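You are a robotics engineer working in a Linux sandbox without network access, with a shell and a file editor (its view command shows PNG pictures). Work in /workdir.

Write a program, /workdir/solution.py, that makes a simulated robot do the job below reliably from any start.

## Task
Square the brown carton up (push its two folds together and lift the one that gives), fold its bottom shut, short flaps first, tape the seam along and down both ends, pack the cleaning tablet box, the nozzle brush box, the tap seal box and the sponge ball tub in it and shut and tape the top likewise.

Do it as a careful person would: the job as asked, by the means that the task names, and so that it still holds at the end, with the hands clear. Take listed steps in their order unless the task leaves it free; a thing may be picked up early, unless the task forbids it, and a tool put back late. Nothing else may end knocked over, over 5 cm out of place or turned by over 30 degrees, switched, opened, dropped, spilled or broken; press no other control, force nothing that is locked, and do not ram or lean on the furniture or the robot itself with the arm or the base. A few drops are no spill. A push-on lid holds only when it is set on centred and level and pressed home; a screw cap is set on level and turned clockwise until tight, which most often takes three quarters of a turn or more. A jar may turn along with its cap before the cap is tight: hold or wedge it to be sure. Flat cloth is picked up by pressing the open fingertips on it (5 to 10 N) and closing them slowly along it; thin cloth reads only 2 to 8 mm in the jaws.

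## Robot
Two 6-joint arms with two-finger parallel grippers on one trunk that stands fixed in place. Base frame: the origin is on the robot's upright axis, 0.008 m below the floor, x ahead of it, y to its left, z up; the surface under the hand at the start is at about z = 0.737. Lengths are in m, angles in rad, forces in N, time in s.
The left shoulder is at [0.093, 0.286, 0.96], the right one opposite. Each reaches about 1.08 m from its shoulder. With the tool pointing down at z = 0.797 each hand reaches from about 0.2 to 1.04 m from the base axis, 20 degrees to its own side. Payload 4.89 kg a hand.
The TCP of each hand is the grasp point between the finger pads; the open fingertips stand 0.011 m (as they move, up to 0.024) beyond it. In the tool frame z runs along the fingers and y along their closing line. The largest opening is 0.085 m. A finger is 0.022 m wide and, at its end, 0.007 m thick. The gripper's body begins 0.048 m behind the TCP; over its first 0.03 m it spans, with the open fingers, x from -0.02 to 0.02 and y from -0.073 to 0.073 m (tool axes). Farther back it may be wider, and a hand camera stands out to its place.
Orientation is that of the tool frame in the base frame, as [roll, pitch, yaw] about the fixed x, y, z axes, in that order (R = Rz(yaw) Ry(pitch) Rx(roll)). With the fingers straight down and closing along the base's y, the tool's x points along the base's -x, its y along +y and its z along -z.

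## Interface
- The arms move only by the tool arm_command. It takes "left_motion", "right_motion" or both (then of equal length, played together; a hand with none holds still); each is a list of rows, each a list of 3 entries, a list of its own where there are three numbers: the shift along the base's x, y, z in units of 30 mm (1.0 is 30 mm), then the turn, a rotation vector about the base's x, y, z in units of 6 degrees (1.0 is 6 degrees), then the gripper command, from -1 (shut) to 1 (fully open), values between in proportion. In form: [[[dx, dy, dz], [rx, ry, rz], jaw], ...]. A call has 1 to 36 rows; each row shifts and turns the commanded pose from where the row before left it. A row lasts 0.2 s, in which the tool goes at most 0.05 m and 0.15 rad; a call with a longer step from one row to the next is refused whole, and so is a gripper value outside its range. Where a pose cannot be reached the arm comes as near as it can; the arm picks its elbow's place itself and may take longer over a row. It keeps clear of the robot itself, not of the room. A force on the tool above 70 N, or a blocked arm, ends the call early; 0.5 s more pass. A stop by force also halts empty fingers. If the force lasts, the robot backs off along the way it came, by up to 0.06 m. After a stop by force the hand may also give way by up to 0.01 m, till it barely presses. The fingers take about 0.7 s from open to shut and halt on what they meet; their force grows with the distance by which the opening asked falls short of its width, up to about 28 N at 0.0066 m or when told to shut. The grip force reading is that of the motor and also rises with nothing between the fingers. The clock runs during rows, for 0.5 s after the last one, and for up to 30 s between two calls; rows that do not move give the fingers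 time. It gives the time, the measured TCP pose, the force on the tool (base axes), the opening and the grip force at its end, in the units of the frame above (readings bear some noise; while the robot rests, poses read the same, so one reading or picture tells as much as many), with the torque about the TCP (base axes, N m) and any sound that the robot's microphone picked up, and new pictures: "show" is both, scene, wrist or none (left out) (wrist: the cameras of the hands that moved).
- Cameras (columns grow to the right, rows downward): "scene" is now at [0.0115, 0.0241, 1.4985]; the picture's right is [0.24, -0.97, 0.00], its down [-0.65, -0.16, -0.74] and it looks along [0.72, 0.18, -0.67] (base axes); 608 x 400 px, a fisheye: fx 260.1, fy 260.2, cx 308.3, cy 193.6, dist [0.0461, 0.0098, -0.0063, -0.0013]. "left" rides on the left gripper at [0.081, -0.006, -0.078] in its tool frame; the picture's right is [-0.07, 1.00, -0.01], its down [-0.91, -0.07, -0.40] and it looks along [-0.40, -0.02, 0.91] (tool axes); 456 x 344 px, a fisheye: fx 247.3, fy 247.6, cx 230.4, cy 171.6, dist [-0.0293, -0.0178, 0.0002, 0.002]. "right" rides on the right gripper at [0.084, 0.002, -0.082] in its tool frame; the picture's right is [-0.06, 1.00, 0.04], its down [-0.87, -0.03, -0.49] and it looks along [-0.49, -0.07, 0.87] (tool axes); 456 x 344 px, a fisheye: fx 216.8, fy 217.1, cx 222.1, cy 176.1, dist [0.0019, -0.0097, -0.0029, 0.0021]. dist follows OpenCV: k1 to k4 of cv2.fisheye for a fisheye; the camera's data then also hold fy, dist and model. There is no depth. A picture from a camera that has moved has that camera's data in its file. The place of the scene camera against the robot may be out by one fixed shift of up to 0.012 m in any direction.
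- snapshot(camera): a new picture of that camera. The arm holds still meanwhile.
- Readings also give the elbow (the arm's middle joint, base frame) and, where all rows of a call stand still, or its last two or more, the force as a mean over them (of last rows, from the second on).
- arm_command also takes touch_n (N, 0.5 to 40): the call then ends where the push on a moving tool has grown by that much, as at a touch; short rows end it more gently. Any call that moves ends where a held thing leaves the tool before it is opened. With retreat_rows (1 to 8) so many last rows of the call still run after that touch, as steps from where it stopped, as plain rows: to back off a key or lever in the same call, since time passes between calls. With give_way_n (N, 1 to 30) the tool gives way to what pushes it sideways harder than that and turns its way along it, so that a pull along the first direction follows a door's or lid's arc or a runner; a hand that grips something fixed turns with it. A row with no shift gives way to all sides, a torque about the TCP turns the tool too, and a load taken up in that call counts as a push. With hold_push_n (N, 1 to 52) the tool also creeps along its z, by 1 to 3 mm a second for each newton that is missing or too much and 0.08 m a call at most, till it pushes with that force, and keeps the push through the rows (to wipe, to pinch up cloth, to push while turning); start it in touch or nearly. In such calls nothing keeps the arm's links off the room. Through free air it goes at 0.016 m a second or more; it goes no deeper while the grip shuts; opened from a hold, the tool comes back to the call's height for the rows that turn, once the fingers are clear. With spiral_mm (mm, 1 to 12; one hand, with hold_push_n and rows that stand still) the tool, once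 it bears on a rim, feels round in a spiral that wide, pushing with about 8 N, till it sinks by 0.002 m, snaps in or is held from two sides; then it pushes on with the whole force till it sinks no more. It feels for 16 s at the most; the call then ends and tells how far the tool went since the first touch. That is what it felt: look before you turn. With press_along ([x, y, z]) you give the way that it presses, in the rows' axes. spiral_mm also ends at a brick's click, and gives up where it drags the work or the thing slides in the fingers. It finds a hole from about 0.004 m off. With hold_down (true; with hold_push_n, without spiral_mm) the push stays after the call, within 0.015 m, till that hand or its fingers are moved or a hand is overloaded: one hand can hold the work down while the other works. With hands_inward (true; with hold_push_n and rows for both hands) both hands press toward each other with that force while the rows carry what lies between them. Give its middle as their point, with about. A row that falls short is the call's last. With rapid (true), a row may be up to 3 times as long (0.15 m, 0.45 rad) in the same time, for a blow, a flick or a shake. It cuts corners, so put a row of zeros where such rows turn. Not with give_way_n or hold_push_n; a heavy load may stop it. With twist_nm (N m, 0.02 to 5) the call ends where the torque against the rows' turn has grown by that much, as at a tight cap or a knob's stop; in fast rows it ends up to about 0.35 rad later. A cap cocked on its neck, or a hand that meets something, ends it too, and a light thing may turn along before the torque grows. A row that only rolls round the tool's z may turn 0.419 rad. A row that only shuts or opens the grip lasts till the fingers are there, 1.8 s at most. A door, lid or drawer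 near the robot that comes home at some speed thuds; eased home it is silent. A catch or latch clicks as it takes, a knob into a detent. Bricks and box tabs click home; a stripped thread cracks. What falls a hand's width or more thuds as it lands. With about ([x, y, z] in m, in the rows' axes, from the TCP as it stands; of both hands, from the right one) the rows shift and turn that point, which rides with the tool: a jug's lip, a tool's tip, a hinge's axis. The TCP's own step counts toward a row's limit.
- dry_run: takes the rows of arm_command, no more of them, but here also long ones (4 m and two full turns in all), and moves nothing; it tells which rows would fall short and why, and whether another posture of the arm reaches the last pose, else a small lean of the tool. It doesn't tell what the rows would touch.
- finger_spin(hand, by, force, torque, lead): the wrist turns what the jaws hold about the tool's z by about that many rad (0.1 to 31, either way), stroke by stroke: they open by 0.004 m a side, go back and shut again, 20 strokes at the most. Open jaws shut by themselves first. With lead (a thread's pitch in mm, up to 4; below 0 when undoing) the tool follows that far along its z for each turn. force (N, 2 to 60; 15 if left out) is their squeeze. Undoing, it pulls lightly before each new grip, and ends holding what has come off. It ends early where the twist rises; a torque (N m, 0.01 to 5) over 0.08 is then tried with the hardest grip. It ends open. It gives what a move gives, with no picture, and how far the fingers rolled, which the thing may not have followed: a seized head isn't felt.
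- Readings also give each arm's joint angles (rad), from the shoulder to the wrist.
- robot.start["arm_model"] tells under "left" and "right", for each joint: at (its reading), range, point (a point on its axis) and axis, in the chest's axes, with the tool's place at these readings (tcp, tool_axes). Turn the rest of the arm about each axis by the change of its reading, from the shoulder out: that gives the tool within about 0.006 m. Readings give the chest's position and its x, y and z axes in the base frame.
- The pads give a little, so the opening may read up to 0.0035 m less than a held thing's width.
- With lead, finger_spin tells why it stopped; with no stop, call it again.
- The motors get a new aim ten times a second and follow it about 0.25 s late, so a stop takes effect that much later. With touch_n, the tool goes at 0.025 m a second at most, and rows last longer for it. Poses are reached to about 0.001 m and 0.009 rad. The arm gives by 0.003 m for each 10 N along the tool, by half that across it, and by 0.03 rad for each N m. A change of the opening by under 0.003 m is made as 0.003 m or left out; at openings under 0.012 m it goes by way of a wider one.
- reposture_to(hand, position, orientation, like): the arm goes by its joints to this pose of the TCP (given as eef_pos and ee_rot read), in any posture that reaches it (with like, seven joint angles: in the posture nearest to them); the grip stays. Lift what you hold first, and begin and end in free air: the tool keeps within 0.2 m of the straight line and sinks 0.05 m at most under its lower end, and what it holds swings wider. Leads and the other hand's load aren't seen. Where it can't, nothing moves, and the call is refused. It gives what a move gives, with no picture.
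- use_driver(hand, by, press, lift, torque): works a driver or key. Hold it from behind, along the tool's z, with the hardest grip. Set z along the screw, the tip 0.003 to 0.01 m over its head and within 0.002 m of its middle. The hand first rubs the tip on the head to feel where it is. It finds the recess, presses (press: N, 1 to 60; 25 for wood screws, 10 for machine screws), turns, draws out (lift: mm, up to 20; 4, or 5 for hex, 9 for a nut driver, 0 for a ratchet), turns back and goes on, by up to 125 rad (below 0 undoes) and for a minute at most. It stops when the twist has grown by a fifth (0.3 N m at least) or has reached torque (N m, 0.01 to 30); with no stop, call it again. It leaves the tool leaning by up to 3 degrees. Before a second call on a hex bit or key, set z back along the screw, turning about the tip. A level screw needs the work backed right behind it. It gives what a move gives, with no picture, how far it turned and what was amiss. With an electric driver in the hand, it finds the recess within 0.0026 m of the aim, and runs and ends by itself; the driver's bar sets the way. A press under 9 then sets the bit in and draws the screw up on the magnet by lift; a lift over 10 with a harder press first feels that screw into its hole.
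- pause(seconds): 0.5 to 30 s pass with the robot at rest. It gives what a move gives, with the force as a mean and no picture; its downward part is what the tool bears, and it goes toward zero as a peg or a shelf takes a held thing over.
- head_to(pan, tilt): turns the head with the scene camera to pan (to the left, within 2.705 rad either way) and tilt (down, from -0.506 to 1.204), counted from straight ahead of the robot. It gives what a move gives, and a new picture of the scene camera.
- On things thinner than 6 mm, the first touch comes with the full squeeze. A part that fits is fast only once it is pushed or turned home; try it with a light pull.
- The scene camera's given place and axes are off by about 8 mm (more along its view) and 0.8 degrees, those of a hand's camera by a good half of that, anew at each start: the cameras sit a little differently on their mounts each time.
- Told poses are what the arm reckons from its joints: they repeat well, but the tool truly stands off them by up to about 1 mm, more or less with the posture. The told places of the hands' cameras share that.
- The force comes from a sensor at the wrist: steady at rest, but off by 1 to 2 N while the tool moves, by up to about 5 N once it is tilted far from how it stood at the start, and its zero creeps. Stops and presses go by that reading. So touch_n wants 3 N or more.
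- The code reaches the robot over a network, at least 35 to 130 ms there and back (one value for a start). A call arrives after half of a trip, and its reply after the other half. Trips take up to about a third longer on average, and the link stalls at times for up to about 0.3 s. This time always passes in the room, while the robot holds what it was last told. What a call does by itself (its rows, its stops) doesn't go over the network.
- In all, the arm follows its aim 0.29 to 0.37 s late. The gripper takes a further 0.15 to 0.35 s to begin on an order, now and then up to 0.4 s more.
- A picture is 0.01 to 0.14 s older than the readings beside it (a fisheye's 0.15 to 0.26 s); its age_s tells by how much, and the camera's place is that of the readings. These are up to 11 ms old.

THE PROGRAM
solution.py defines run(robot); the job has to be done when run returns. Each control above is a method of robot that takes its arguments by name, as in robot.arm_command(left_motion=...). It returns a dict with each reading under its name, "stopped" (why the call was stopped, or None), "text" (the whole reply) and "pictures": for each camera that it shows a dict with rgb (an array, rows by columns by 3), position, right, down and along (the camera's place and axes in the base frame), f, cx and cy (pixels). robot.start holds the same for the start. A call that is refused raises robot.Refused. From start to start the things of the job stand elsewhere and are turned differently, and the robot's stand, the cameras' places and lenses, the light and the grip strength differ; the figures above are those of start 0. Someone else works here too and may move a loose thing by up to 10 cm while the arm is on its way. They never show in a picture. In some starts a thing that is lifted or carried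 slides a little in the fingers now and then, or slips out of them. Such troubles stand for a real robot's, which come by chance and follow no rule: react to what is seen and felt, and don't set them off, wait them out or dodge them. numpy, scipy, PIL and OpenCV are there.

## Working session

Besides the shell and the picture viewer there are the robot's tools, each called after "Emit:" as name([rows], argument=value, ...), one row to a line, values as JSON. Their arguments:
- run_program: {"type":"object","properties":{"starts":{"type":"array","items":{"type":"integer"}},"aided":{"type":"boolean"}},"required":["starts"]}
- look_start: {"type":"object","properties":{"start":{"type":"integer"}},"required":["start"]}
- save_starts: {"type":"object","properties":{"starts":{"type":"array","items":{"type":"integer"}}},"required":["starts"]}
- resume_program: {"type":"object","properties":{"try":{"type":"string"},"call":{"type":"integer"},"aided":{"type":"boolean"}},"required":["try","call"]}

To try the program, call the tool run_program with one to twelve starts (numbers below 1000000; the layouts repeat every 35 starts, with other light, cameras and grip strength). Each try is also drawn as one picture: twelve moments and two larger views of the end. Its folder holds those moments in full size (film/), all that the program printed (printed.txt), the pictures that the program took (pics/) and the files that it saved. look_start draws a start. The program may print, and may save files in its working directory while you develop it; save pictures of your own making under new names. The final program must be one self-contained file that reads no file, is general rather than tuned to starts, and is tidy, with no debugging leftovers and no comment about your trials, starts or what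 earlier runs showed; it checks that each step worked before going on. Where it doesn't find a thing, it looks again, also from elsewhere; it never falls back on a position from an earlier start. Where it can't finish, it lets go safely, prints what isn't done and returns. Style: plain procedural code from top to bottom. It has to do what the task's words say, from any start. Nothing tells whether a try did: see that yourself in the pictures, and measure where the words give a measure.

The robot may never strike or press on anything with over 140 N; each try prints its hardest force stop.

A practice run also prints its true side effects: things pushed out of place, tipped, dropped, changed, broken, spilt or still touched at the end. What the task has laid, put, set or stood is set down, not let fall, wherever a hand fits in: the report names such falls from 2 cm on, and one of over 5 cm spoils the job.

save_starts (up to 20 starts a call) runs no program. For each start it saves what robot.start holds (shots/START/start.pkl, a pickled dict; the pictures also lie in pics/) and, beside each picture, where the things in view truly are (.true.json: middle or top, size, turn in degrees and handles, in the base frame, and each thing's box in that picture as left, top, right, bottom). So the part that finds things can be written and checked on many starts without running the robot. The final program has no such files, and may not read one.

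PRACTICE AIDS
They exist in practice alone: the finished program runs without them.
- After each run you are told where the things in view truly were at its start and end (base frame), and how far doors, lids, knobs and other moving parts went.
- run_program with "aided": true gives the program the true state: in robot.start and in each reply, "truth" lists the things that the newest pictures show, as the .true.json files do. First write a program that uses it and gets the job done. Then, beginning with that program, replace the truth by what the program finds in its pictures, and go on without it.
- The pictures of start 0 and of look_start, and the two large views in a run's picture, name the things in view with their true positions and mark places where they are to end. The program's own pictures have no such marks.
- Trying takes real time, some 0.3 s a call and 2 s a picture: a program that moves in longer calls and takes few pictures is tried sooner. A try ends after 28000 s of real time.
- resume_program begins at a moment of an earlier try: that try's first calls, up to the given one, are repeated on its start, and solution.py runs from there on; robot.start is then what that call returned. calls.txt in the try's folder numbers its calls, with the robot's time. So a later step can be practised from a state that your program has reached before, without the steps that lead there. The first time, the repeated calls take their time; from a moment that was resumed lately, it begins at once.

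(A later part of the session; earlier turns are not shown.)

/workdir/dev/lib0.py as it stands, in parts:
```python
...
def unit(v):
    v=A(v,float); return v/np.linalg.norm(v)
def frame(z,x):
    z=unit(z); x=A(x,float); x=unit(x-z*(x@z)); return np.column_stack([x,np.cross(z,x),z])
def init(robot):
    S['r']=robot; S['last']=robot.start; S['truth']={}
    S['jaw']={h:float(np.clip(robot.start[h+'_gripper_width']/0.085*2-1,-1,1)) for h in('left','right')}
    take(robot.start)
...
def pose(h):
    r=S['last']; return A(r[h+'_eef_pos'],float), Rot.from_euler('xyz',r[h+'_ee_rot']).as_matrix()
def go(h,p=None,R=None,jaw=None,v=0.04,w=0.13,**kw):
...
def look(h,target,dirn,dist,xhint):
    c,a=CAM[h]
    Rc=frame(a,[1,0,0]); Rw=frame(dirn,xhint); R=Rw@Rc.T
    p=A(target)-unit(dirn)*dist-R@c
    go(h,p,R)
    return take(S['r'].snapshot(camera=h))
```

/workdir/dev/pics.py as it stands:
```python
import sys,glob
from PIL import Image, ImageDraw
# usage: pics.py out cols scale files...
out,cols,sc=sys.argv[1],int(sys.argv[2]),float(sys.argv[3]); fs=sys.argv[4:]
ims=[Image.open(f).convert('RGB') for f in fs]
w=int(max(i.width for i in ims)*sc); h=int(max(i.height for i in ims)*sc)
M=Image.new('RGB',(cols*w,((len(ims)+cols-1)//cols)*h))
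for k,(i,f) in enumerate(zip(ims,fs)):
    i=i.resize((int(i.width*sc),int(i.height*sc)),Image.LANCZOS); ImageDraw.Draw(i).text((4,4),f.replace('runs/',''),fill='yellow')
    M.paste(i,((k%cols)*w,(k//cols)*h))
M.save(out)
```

View /workdir/dev/v.png

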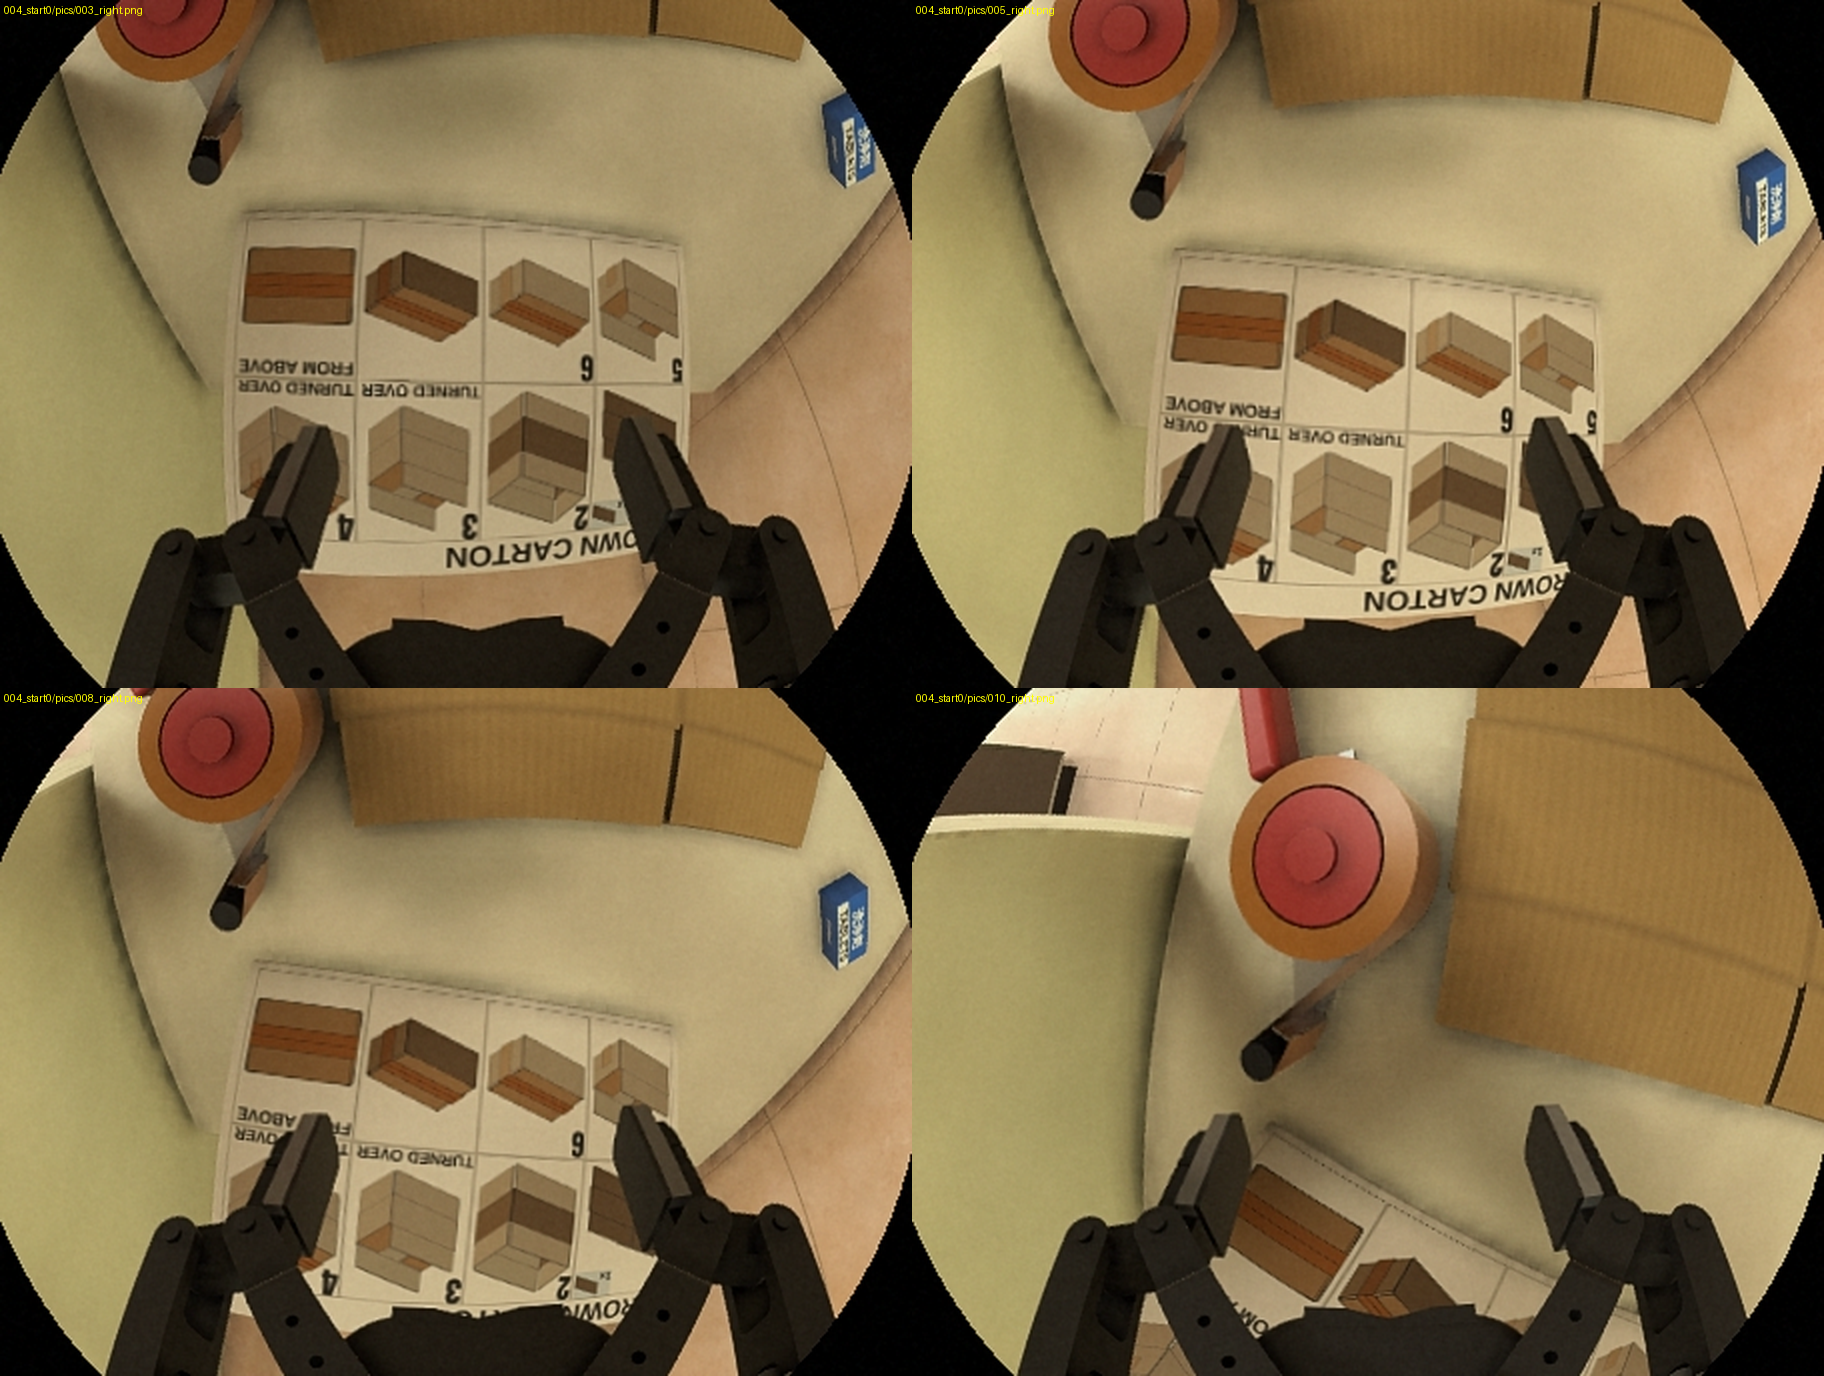

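View /workdir/runs/004_start0/film.png

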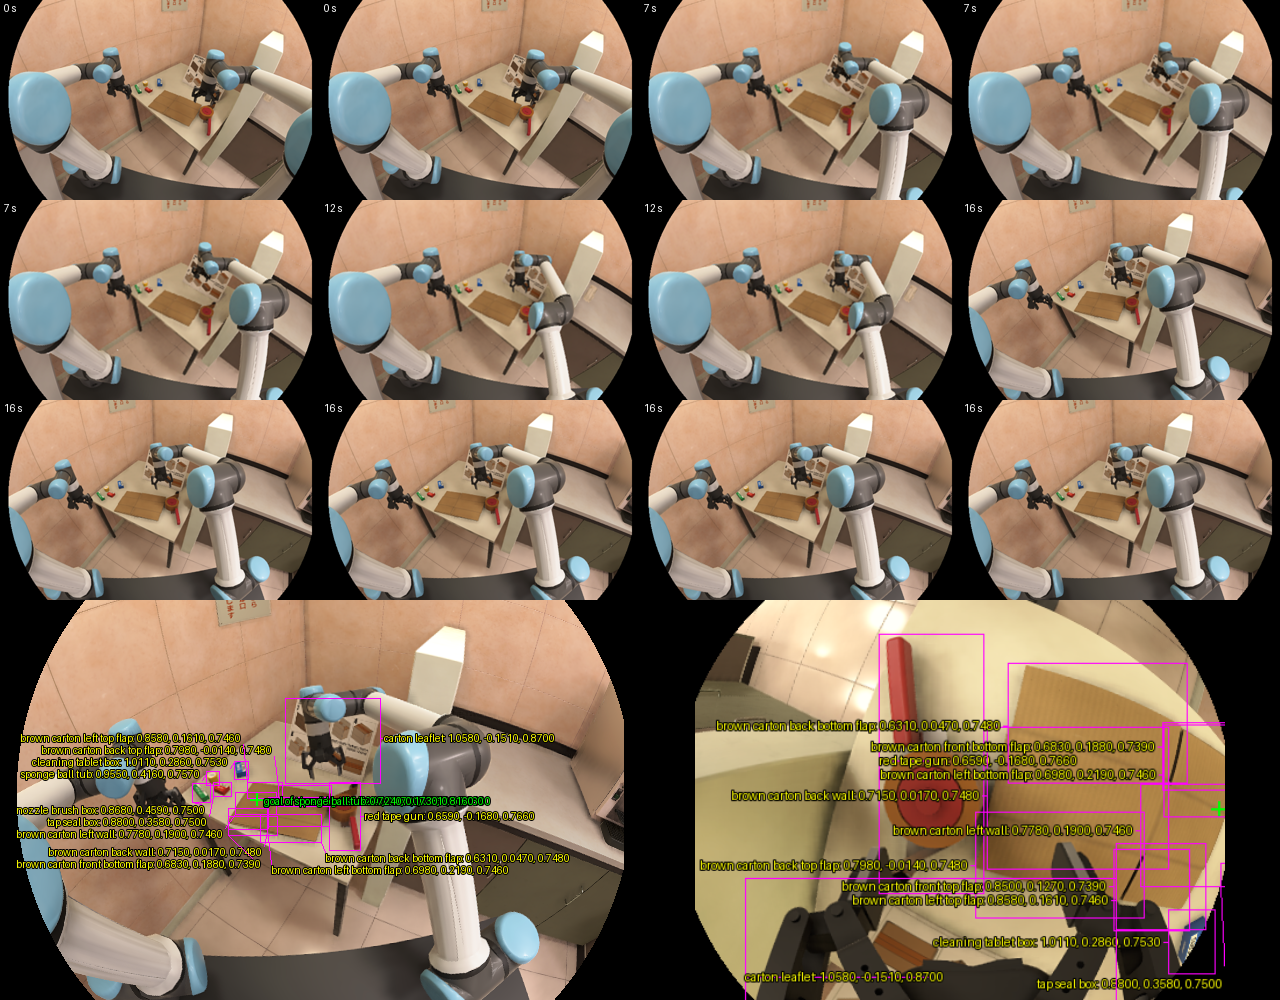

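```bash
cd /workdir; cat > dev/cam.py <<'E'
import numpy as np, cv2, json, pickle
from PIL import Image
A=np.array
def load(png):
    c=json.load(open(png[:-4]+'.json')); c={k:(A(v) if isinstance(v,list) else v) for k,v in c.items()}
    c['rgb']=A(Image.open(png).convert('RGB')); return c
def project(c,P):
    d=np.asarray(P,float)-c['position']; x,y,z=d@c['right'],d@c['down'],d@c['along']
    r=np.hypot(x,y)+1e-12; t=np.arctan2(r,z); k=c['dist']
    td=t*(1+k[0]*t**2+k[1]*t**4+k[2]*t**6+k[3]*t**8); td=np.where(t>1.35,9,td)
    return np.stack([c['cx']+c['f']*td*x/r,c['cy']+c['fy']*td*y/r],-1)
def ray(c,uv):
    uv=np.asarray(uv,float); x=(uv[...,0]-c['cx'])/c['f']; y=(uv[...,1]-c['cy'])/c['fy']
    td=np.hypot(x,y)+1e-12; t=td.copy(); k=c['dist']
    for _ in range(10): t=td/(1+k[0]*t**2+k[1]*t**4+k[2]*t**6+k[3]*t**8)
    s=np.sin(t)/td
    return (x*s)[...,None]*c['right']+(y*s)[...,None]*c['down']+np.cos(t)[...,None]*c['along']
def hit(c,uv,z):
    d=ray(c,uv); return c['position']+d*((z-c['position'][2])/d[...,2])[...,None]
def plane(c,o,ex,ey,w,h,res):
    u,v=np.meshgrid(np.arange(w)*res,np.arange(h)*res)
    P=A(o)+u[...,None]*A(ex)+v[...,None]*A(ey); m=project(c,P).astype(np.float32)
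    return cv2.remap(c['rgb'],m[...,0],m[...,1],cv2.INTER_CUBIC)
def truth(s):
    T={}
    for c in ['scene','left','right']:
        for t in json.load(open(f'/workdir/shots/{s}/pics/000_{c}.true.json'))['things']: T[t['name']]=t
    return T
def tri(obs):
    M=np.zeros((3,3)); b=np.zeros(3)
    for c,uv in obs:
        d=ray(c,uv); Q=np.eye(3)-np.outer(d,d); M+=Q; b+=Q@c['position']
    return np.linalg.solve(M,b)
E
cd dev; python3 - <<'E'
from cam import *
ims=[]
for s in [0,1,4,5,7,17,22,27]:
    c=load(f'../shots/{s}/pics/000_scene.png'); T=truth(s); z=T['red tape gun']['foot_top_z'][0]
    im=plane(c,[1.6,0.9,z],[0,-1,0],[-1,0,0],450,400,0.004).copy()
    for x in np.arange(0,1.61,0.2): cv2.line(im,(0,int((1.6-x)/.004)),(450,int((1.6-x)/.004)),(0,0,255),1)
    for y in np.arange(-.8,.81,0.2): cv2.line(im,(int((.9-y)/.004),0),(int((.9-y)/.004),400),(0,0,255) if abs(y)>.01 else (255,0,0),1)
    ims.append(im)
Image.fromarray(np.vstack([np.hstack(ims[:4]),np.hstack(ims[4:])])).save('v.png')
for s in range(35):
    T=truth(s); print(s,T.get('carton leaflet',{}).get('centre'),T.get('carton leaflet',{}).get('yaw'),T['red tape gun']['foot_top_z'][0],end=' | ')
E
```

```text
0 None None 0.737 | 1 None None 0.732 | 2 None None 0.723 | 3 None None 0.723 | 4 None None 0.723 | 5 None None 0.737 | 6 None None 0.725 | 7 [0.815, -0.452, 0.856] -130.0 0.724 | 8 None None 0.734 | 9 None None 0.737 | 10 None None 0.739 | 11 None None 0.723 | 12 None None 0.734 | 13 [0.987, -0.494, 0.86] -153.0 0.727 | 14 None None 0.74 | 15 None None 0.724 | 16 None None 0.731 | 17 None None 0.728 | 18 None None 0.74 | 19 None None 0.731 | 20 [0.919, -0.39, 0.858] -126.0 0.725 | 21 None None 0.724 | 22 [0.908, -0.309, 0.861] -123.0 0.728 | 23 [0.988, -0.37, 0.855] -127.0 0.723 | 24 None None 0.732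 | 25 [0.876, -0.451, 0.861] -145.0 0.728 | 26 None None 0.736 | 27 None None 0.724 | 28 None None 0.732 | 29 None None 0.726 | 30 None None 0.733 | 31 [0.932, -0.353, 0.864] -151.0 0.731 | 32 None None 0.735 | 33 [0.798, -0.235, 0.856] -131.0 0.723 | 34 [0.97, -0.153, 0.867] -109.0 0.734 | 
```

View /workdir/dev/v.png

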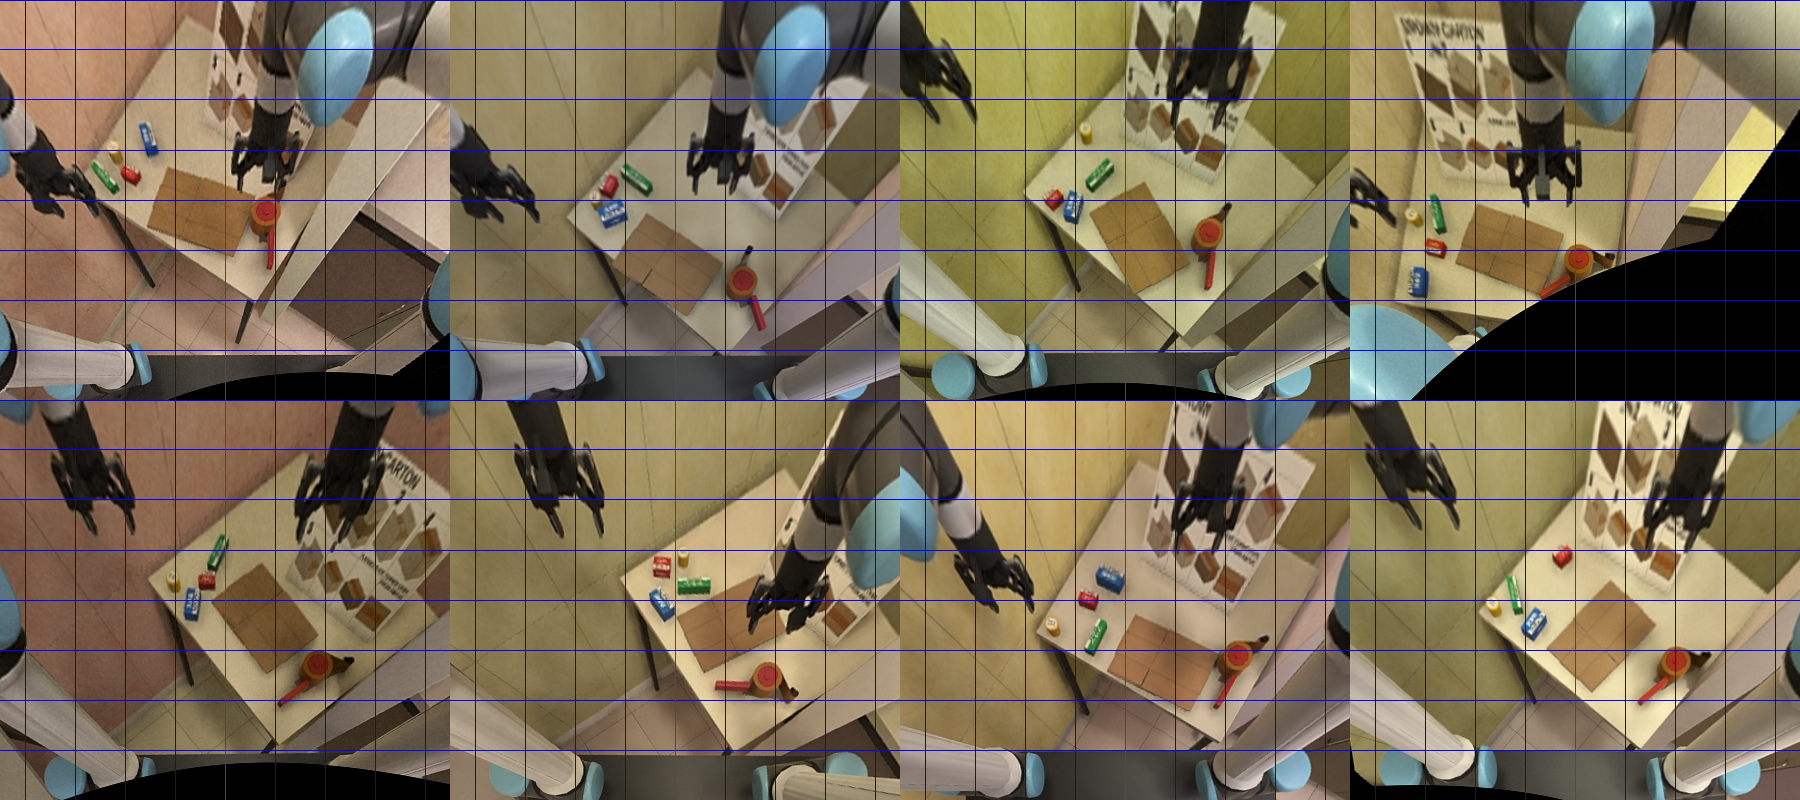

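```bash
cd /workdir; cat dev/lib0.py - > solution.py <<'E'
def run(robot):
    init(robot)
    D=frame([0,0,-1],[-1,0,0])
    p=pose('right')[0]; b=A([0.06,-0.42,0]); d=unit((p-b)*[1,1,0])
    go('right',b+d*0.42+[0,0,1.08])
    go('right',[0.12,-0.08,0.98+0.05])
    p=pose('left')[0]
    go('left',[0.33,0.62,1.05])
    robot.head_to(pan=0.0,tilt=0.8)
    robot.head_to(pan=-0.5,tilt=0.7)
    look('left',[0.6,-0.4,1.0],[0.15,-0.8,-0.3],0.85,[0,0,-1])
    look('left',[0.7,0.0,0.73],[0.2,-0.1,-0.6],0.6,[-1,0,0])
E
```

```text
(no output)
```

Emit:
run_program(starts=[0,7,10])

```text
start 0: the program ran to its end; ended at 15 s after 9 calls; force stops 0; side effects: none; picture: runs/005_start0/film.png
truly, at the start (base frame, m): cleaning tablet box middle [1.011, 0.286, 0.753], turned 15.0 degrees; brown carton inside top [0.724, 0.173, 0.816], turned -110.0 degrees; nozzle brush box middle [0.868, 0.459, 0.75], turned 39.0 degrees; tap seal box middle [0.88, 0.358, 0.75], turned 59.0 degrees; sponge ball tub middle [0.955, 0.416, 0.757], turned 86.0 degrees; red tape gun middle [0.659, -0.168, 0.766], turned -2.0 degrees; brown carton right bottom flap middle [0.623, 0.013, 0.742], turned to -0.0 degrees (shut 90.0, open 0.0); brown carton back bottom flap middle [0.631, 0.047, 0.748], turned to 0.0 degrees (shut 90.0, open 0.0); brown carton back wall middle [0.715, 0.017, 0.748], turned to 178.0 degrees (shut 90.0, open 0.0); brown carton left bottom flap middle [0.698, 0.219, 0.746], turned to 0.0 degrees (shut 90.0, open 0.0); brown carton back top flap middle [0.798, -0.014, 0.748], turned to 0.0 degrees (shut 90.0, open 0.0); brown carton front bottom flap middle [0.683, 0.188, 0.739], turned to 0.0 degrees (shut 90.0, open 0.0); brown carton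 left wall middle [0.778, 0.19, 0.746], turned to 2.0 degrees (shut 90.0, open 0.0)
truly, at the end (base frame, m): cleaning tablet box middle [1.011, 0.286, 0.753], turned 15.0 degrees; brown carton inside top [0.724, 0.173, 0.816], turned -110.0 degrees; nozzle brush box middle [0.868, 0.459, 0.75], turned 39.0 degrees; tap seal box middle [0.88, 0.358, 0.75], turned 59.0 degrees; sponge ball tub middle [0.955, 0.416, 0.757], turned 86.0 degrees
truly, parts that move: brown carton right bottom flap turns from 90 (shut) to 0 (open) degrees: -0 at the start, -0 to -0 on the way, -0 at the end; brown carton back bottom flap turns from 90 (shut) to 0 (open) degrees: 0 at the start, 0 to 0 on the way, 0 at the end; brown carton back wall turns from 90 (shut) to 0 (open) degrees: 178 at the start, 178 to 178 on the way, 178 at the end; brown carton left bottom flap turns from 90 (shut) to 0 (open) degrees: 0 at the start, 0 to 0 on the way, 0 at the end; brown carton back top flap turns from 90 (shut) to 0 (open) degrees: 0 at the start, 0 to 0 on the way, 0 at the end; brown carton front bottom flap turns from 90 (shut) to 0 (open) degrees: 0 at the start, 0 to 0 on the way, 0 at the end; brown carton left wall turns from 90 (shut) to 0 (open) degrees: 2 at the start, 2 to 2 on the way, 2 at the end
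go right [ 0.408 -0.185  1.08 ] err [ 0.0006 -0.0002 -0.0004] F [0.9, 0.6, -0.1] t 1.7
go right [ 0.12 -0.08  1.03] err [-0.0007  0.0001  0.0008] F [0.4, -0.4, -0.2] t 3.9
go left [0.33 0.62 1.05] err [-0.0003 -0.0004 -0.0002] F [0.1, -0.2, 0.2] t 6.2
go left [0.481 0.275 1.298] err [0.     0.0008 0.0003] F [-0.3, -0.7, -1.3] t 12.1
go left [0.586 0.087 1.207] err [-0.0004 -0.0001  0.0001] F [-0.4, 0.5, 0.5] t 15.3

start 7: the program ran to its end; ended at 17 s after 9 calls; force stops 0; side effects: none; picture: runs/005_start7/film.png
truly, at the start (base frame, m): cleaning tablet box middle [0.759, 0.135, 0.74], turned -9.0 degrees; brown carton inside top [0.745, -0.065, 0.802], turned -144.0 degrees; nozzle brush box middle [0.959, 0.034, 0.737], turned -26.0 degrees; tap seal box middle [0.856, 0.078, 0.737], turned 88.0 degrees; sponge ball tub middle [0.845, 0.208, 0.743], turned 69.0 degrees; brown carton back wall middle [0.651, -0.19, 0.735], turned to 178.0 degrees (shut 90.0, open 0.0); brown carton back bottom flap middle [0.598, -0.118, 0.735], turned to 0.0 degrees (shut 90.0, open 0.0); brown carton right bottom flap middle [0.572, -0.142, 0.728], turned to -0.0 degrees (shut 90.0, open 0.0); brown carton back top flap middle [0.703, -0.262, 0.735], turned to 0.0 degrees (shut 90.0, open 0.0); red tape gun middle [0.464, -0.308, 0.753], turned -54.0 degrees; brown carton front bottom flap middle [0.719, -0.03, 0.725], turned to 0.0 degrees (shut 90.0, open 0.0); brown carton left wall middle [0.8, -0.081, 0.732], turned to 2.0 degrees (shut 90.0, open 0.0); brown carton front top flap middle [0.824, -0.173, 0.725], turned to 0.0 degrees (shut 90.0, open 0.0); brown carton left bottom flap middle [0.75, -0.012, 0.732], turned to 0.0 degrees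 (shut 90.0, open 0.0); carton leaflet middle [0.815, -0.452, 0.856], turned -130.0 degrees; brown carton left top flap middle [0.85, -0.149, 0.732], turned to 0.0 degrees (shut 90.0, open 0.0)
truly, at the end (base frame, m): cleaning tablet box middle [0.759, 0.135, 0.74], turned -9.0 degrees; brown carton inside top [0.745, -0.065, 0.802], turned -144.0 degrees; nozzle brush box middle [0.959, 0.034, 0.737], turned -26.0 degrees; tap seal box middle [0.856, 0.078, 0.737], turned 88.0 degrees; sponge ball tub middle [0.845, 0.208, 0.743], turned 69.0 degrees
truly, parts that move: brown carton back wall turns from 90 (shut) to 0 (open) degrees: 178 at the start, 178 to 178 on the way, 178 at the end; brown carton back bottom flap turns from 90 (shut) to 0 (open) degrees: 0 at the start, 0 to 0 on the way, 0 at the end; brown carton right bottom flap turns from 90 (shut) to 0 (open) degrees: -0 at the start, -0 to -0 on the way, -0 at the end; brown carton back top flap turns from 90 (shut) to 0 (open) degrees: 0 at the start, 0 to 0 on the way, 0 at the end; brown carton front bottom flap turns from 90 (shut) to 0 (open) degrees: 0 at the start, 0 to 0 on the way, 0 at the end; brown carton left wall turns from 90 (shut) to 0 (open) degrees: 2 at the start, 2 to 2 on the way, 2 at the end; brown carton front top flap turns from 90 (shut) to 0 (open) degrees: 0 at the start, 0 to 0 on the way, 0 at the end; brown carton left bottom flap turns from 90 (shut) to 0 (open) degrees: 0 at the start, 0 to 0 on the way, 0 at the end
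STOP stopped in row 4 (right hand): the arm was blocked; the commanded pose is now the measured one
go right [ 0.449 -0.262  1.08 ] err [ 0.0885  0.0386 -0.0113] F [0.2, 0.0, 0.0] t 1.2
go right [ 0.12 -0.08  1.03] err [ 0.0004 -0.0013  0.    ] F [0.3, 0.2, 0.3] t 4.4
go left [0.33 0.62 1.05] err [ 0.001  -0.0005  0.0005] F [0.3, -0.5, 0.1] t 7.5
go left [0.481 0.275 1.298] err [-0.0008 -0.0001 -0.0004] F [1.4, -1.5, -1.2] t 13.2
go left [0.586 0.087 1.207] err [0.0006 0.0006 0.0002] F [-0.1, -0.6, 0.0] t 16.5

start 10: the program ran to its end; ended at 16 s after 9 calls; force stops 0; side effects: none; picture: runs/005_start10/film.png
truly, at the start (base frame, m): brown carton middle [0.481, 0.391, 0.74], turned -93.0 degrees; cleaning tablet box middle [0.36, 0.56, 0.756], turned -95.0 degrees; brown carton inside top [0.436, 0.393, 0.817], turned -93.0 degrees; nozzle brush box middle [0.559, 0.633, 0.752], turned -84.0 degrees; tap seal box middle [0.471, 0.6, 0.752], turned 17.0 degrees; sponge ball tub middle [0.469, 0.69, 0.758], turned 38.0 degrees; red tape gun middle [0.469, 0.046, 0.768], turned -31.0 degrees; brown carton left bottom flap middle [0.397, 0.43, 0.747], turned to 0.0 degrees (shut 90.0, open 0.0); brown carton left wall middle [0.482, 0.426, 0.747], turned to 2.0 degrees (shut 90.0, open 0.0); brown carton front bottom flap middle [0.392, 0.395, 0.74], turned to 0.0 degrees (shut 90.0, open 0.0); brown carton left top flap middle [0.567, 0.422, 0.747], turned to 0.0 degrees (shut 90.0, open 0.0); brown carton back wall middle [0.474, 0.241, 0.749], turned to 178.0 degrees (shut 90.0, open 0.0); brown carton back bottom flap middle [0.385, 0.245, 0.749], turned to 0.0 degrees (shut 90.0, open 0.0); brown carton back top flap middle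 [0.562, 0.237, 0.749], turned to 0.0 degrees (shut 90.0, open 0.0); brown carton front top flap middle [0.569, 0.387, 0.74], turned to 0.0 degrees (shut 90.0, open 0.0)
truly, at the end (base frame, m): cleaning tablet box middle [0.36, 0.56, 0.756], turned -95.0 degrees; brown carton inside top [0.436, 0.393, 0.817], turned -93.0 degrees; nozzle brush box middle [0.559, 0.633, 0.752], turned -84.0 degrees; tap seal box middle [0.471, 0.6, 0.752], turned 17.0 degrees; sponge ball tub middle [0.469, 0.69, 0.758], turned 38.0 degrees
truly, parts that move: brown carton left bottom flap turns from 90 (shut) to 0 (open) degrees: 0 at the start, 0 to 0 on the way, 0 at the end; brown carton left wall turns from 90 (shut) to 0 (open) degrees: 2 at the start, 2 to 2 on the way, 2 at the end; brown carton front bottom flap turns from 90 (shut) to 0 (open) degrees: 0 at the start, 0 to 0 on the way, 0 at the end; brown carton left top flap turns from 90 (shut) to 0 (open) degrees: 0 at the start, 0 to 0 on the way, 0 at the end; brown carton back wall turns from 90 (shut) to 0 (open) degrees: 178 at the start, 178 to 178 on the way, 178 at the end; brown carton back bottom flap turns from 90 (shut) to 0 (open) degrees: 0 at the start, 0 to 0 on the way, 0 at the end; brown carton back top flap turns from 90 (shut) to 0 (open) degrees: 0 at the start, 0 to 0 on the way, 0 at the end; brown carton front top flap turns from 90 (shut) to 0 (open) degrees: 0 at the start, 0 to 0 on the way, 0 at the end
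go right [ 0.323 -0.092  1.08 ] err [-0.0002 -0.      0.0003] F [0.1, 0.6, 0.0] t 1.9
go right [ 0.12 -0.08  1.03] err [ 0.     -0.0002 -0.0002] F [0.5, -0.4, 0.0] t 3.9
go left [0.33 0.62 1.05] err [ 0.0003 -0.0004  0.0003] F [0.1, 0.4, -0.3] t 5.2
go left [0.481 0.275 1.298] err [-0.0009  0.0004  0.0002] F [-1.6, -0.6, -0.9] t 11.4
go left [0.586 0.087 1.207] err [0.0014 0.0007 0.0017] F [-0.5, -0.1, -0.5] t 15.6
```

```bash
cd /workdir; python3 dev/pics.py dev/v.png 3 1 $(for k in 004_scene 005_scene 007_left 009_left; do for s in 0 7 10; do ls runs/005_start$s/pics/$k.png; done; done); ls runs/005_start0/pics
```

```text
000_left.json
000_left.png
000_right.json
000_right.png
000_scene.json
000_scene.png
005_scene.json
005_scene.png
006_scene.json
006_scene.png
008_left.json
008_left.png
011_left.json
011_left.pngls: cannot access 'runs/005_start0/pics/004_scene.png': No such file or directory
ls: cannot access 'runs/005_start7/pics/004_scene.png': No such file or directory
ls: cannot access 'runs/005_start10/pics/004_scene.png': No such file or directory
ls: cannot access 'runs/005_start0/pics/007_left.png': No such file or directory
ls: cannot access 'runs/005_start7/pics/007_left.png': No such file or directory
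ls: cannot access 'runs/005_start10/pics/007_left.png': No such file or directory
ls: cannot access 'runs/005_start0/pics/009_left.png': No such file or directory
ls: cannot access 'runs/005_start7/pics/009_left.png': No such file or directory
ls: cannot access 'runs/005_start10/pics/009_left.png': No such file or directory
```

View /workdir/dev/v.png

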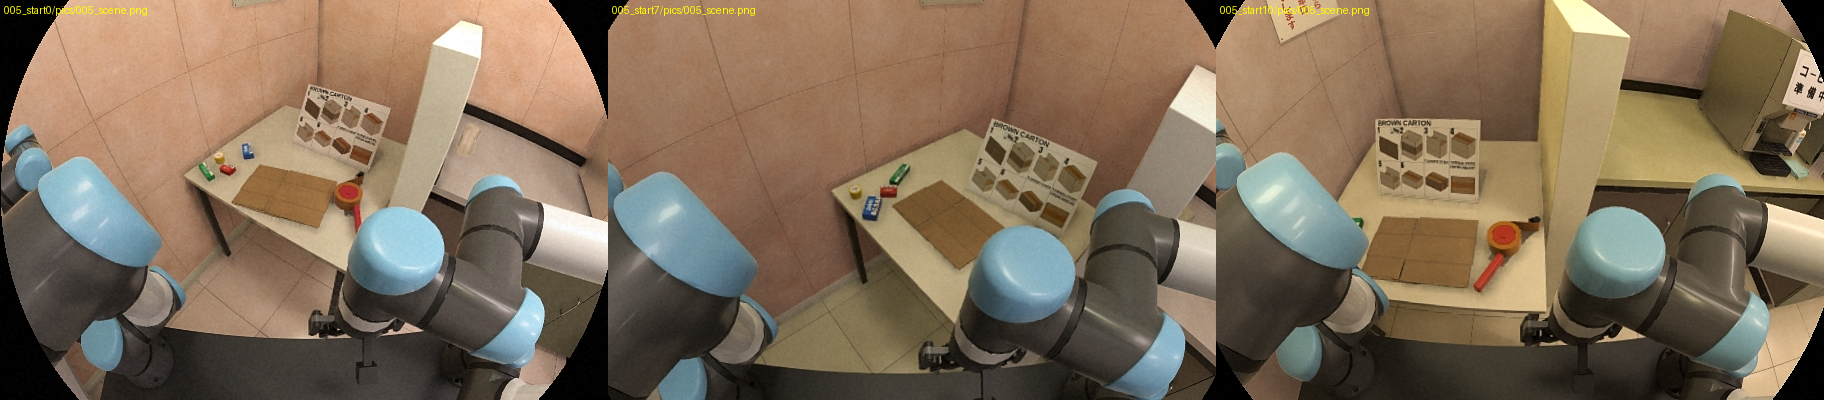

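```bash
cd /workdir; python3 dev/pics.py dev/v.png 3 1 $(for k in 006_scene 008_left 011_left; do for s in 0 7 10; do ls runs/005_start$s/pics/$k.png; done; done)
```

```text
(no output)
```

View /workdir/dev/v.png

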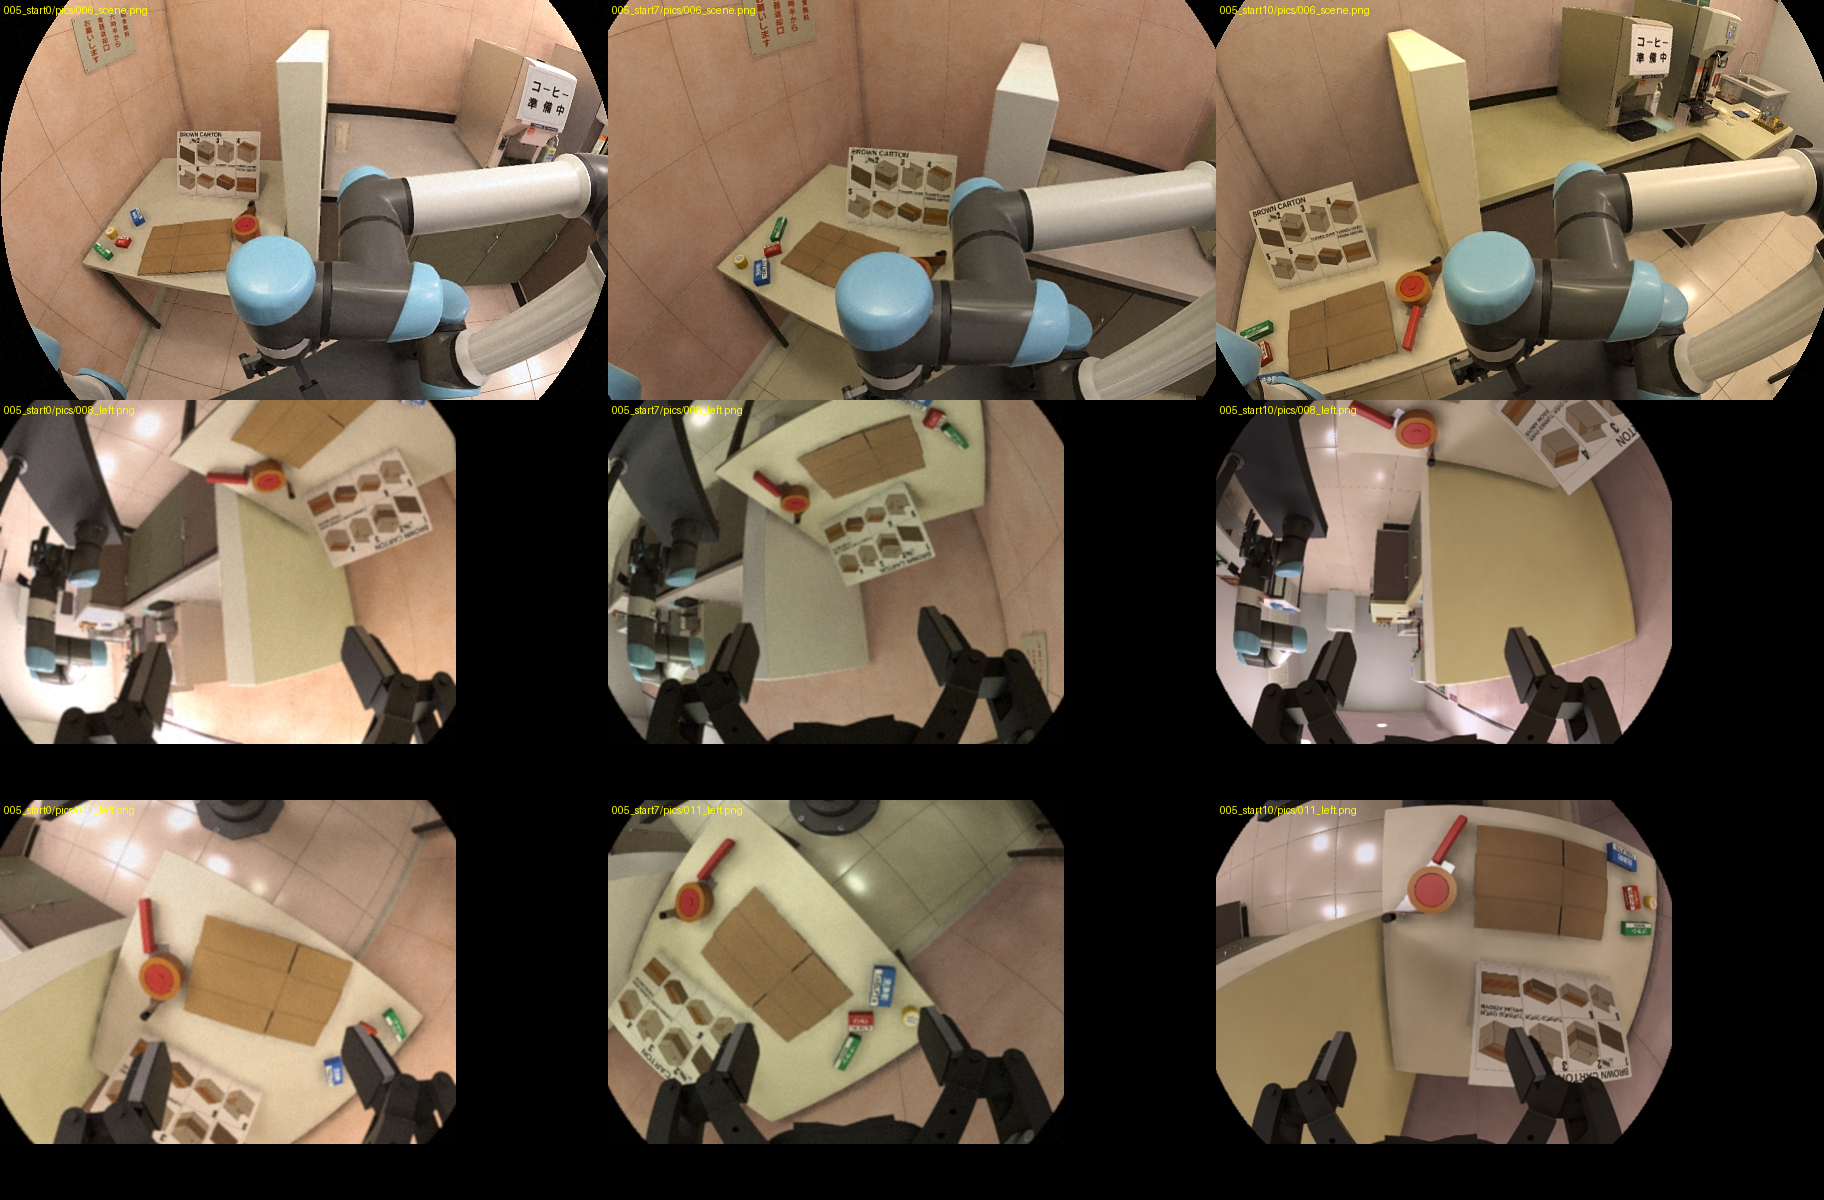

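```bash
cd /workdir/dev; python3 - <<'E'
from cam import *
np.set_printoptions(precision=3,suppress=True)
def L(s,k): return load(f'../runs/005_start{s}/pics/{k}.png')
D={0:dict(z=.737,NTL=((277,61),(256,283)),NTR=((323,63),(229,285)),FTL=((307,30),(357,259)),nr=('011_left',(165,51)),nl=('011_left',(421,218)),fl=('005_scene',(288,106))),
7:dict(z=.724,NTL=((389,89),(148,280)),FTL=((415,43),(260,266)),nr=('008_left',(108,69)),nl=('011_left',(325,201)),fl=('011_left',(174,321))),
10:dict(z=.739,NTL=((194,70),(221,285)),NTR=((249,60),(207,281)),FTL=((171,33),(419,237)),nr=('011_left',(169,10)),fr=('011_left',(178,271)))}
for s,d in D.items():
    C={k:hit(L(s,d[k][0]),d[k][1],d['z']) for k in('nr','nl','fl','fr') if k in d}
    if 'nl' in C: ey=C['nl']-C['nr']; ey/=np.linalg.norm(ey); ex=np.cross(ey,[0,0,1])
    else: ex=C['fr']-C['nr']; ex/=np.linalg.norm(ex); ey=np.cross([0,0,1],ex)
    R=A([ex,ey,[0,0,1]]); f=lambda p:R@(p-C['nr'])
    print(s,'nr',C['nr'],'yaw',np.degrees(np.arctan2(ex[1],ex[0])),{k:f(v) for k,v in C.items()})
    for k in('NTL','NTR','FTL'):
        if k in d: print('  ',k,f(tri([(L(s,'006_scene'),d[k][0]),(L(s,'008_left'),d[k][1])])))
    if s==7: print(' NTR',f(hit(L(s,'006_scene'),(451,99),1.385)),f(hit(L(s,'006_scene'),(389,89),1.385)),'wall foot',f(hit(L(s,'011_left'),(300,130),.008)),f(hit(L(s,'011_left'),(370,72),.008)))
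    if s==0: print(' wall foot',f(hit(L(s,'011_left'),(372,130),.008)),f(hit(L(s,'011_left'),(412,75),.008)), f(hit(L(s,'005_scene'),(190,287),.008)))
E
```

```text
0 nr [ 0.395 -0.134  0.737] yaw -33.440415312766326 {'nr': array([0., 0., 0.]), 'nl': array([0.   , 0.843, 0.   ]), 'fl': array([0.791, 0.839, 0.   ])}
   NTL [ 0.286 -0.01   0.634]
   NTR [ 0.283 -0.122  0.636]
   FTL [ 1.139 -0.004  0.65 ]
 wall foot [-0.179  0.864 -0.729] [-0.623  0.922 -0.729] [-0.297  0.866 -0.729]
7 nr [ 0.231 -0.19   0.724] yaw -51.95544157999363 {'nr': array([0., 0., 0.]), 'nl': array([0.   , 0.737, 0.   ]), 'fl': array([0.731, 0.829, 0.   ])}
   NTL [ 0.246 -0.047  0.637]
   FTL [ 1.18  -0.043  0.642]
 NTR [ 0.213 -0.144  0.661] [ 0.197 -0.048  0.661] wall foot [-0.073  0.732 -0.716] [-0.6    0.745 -0.716]
10 nr [ 0.293 -0.078  0.739] yaw -2.7110059855552975 {'nr': array([0., 0., 0.]), 'fr': array([ 0.798, -0.   ,  0.   ])}
   NTL [ 0.281 -0.036  0.638]
   NTR [ 0.273 -0.149  0.641]
   FTL [ 1.225 -0.031  0.645]
```

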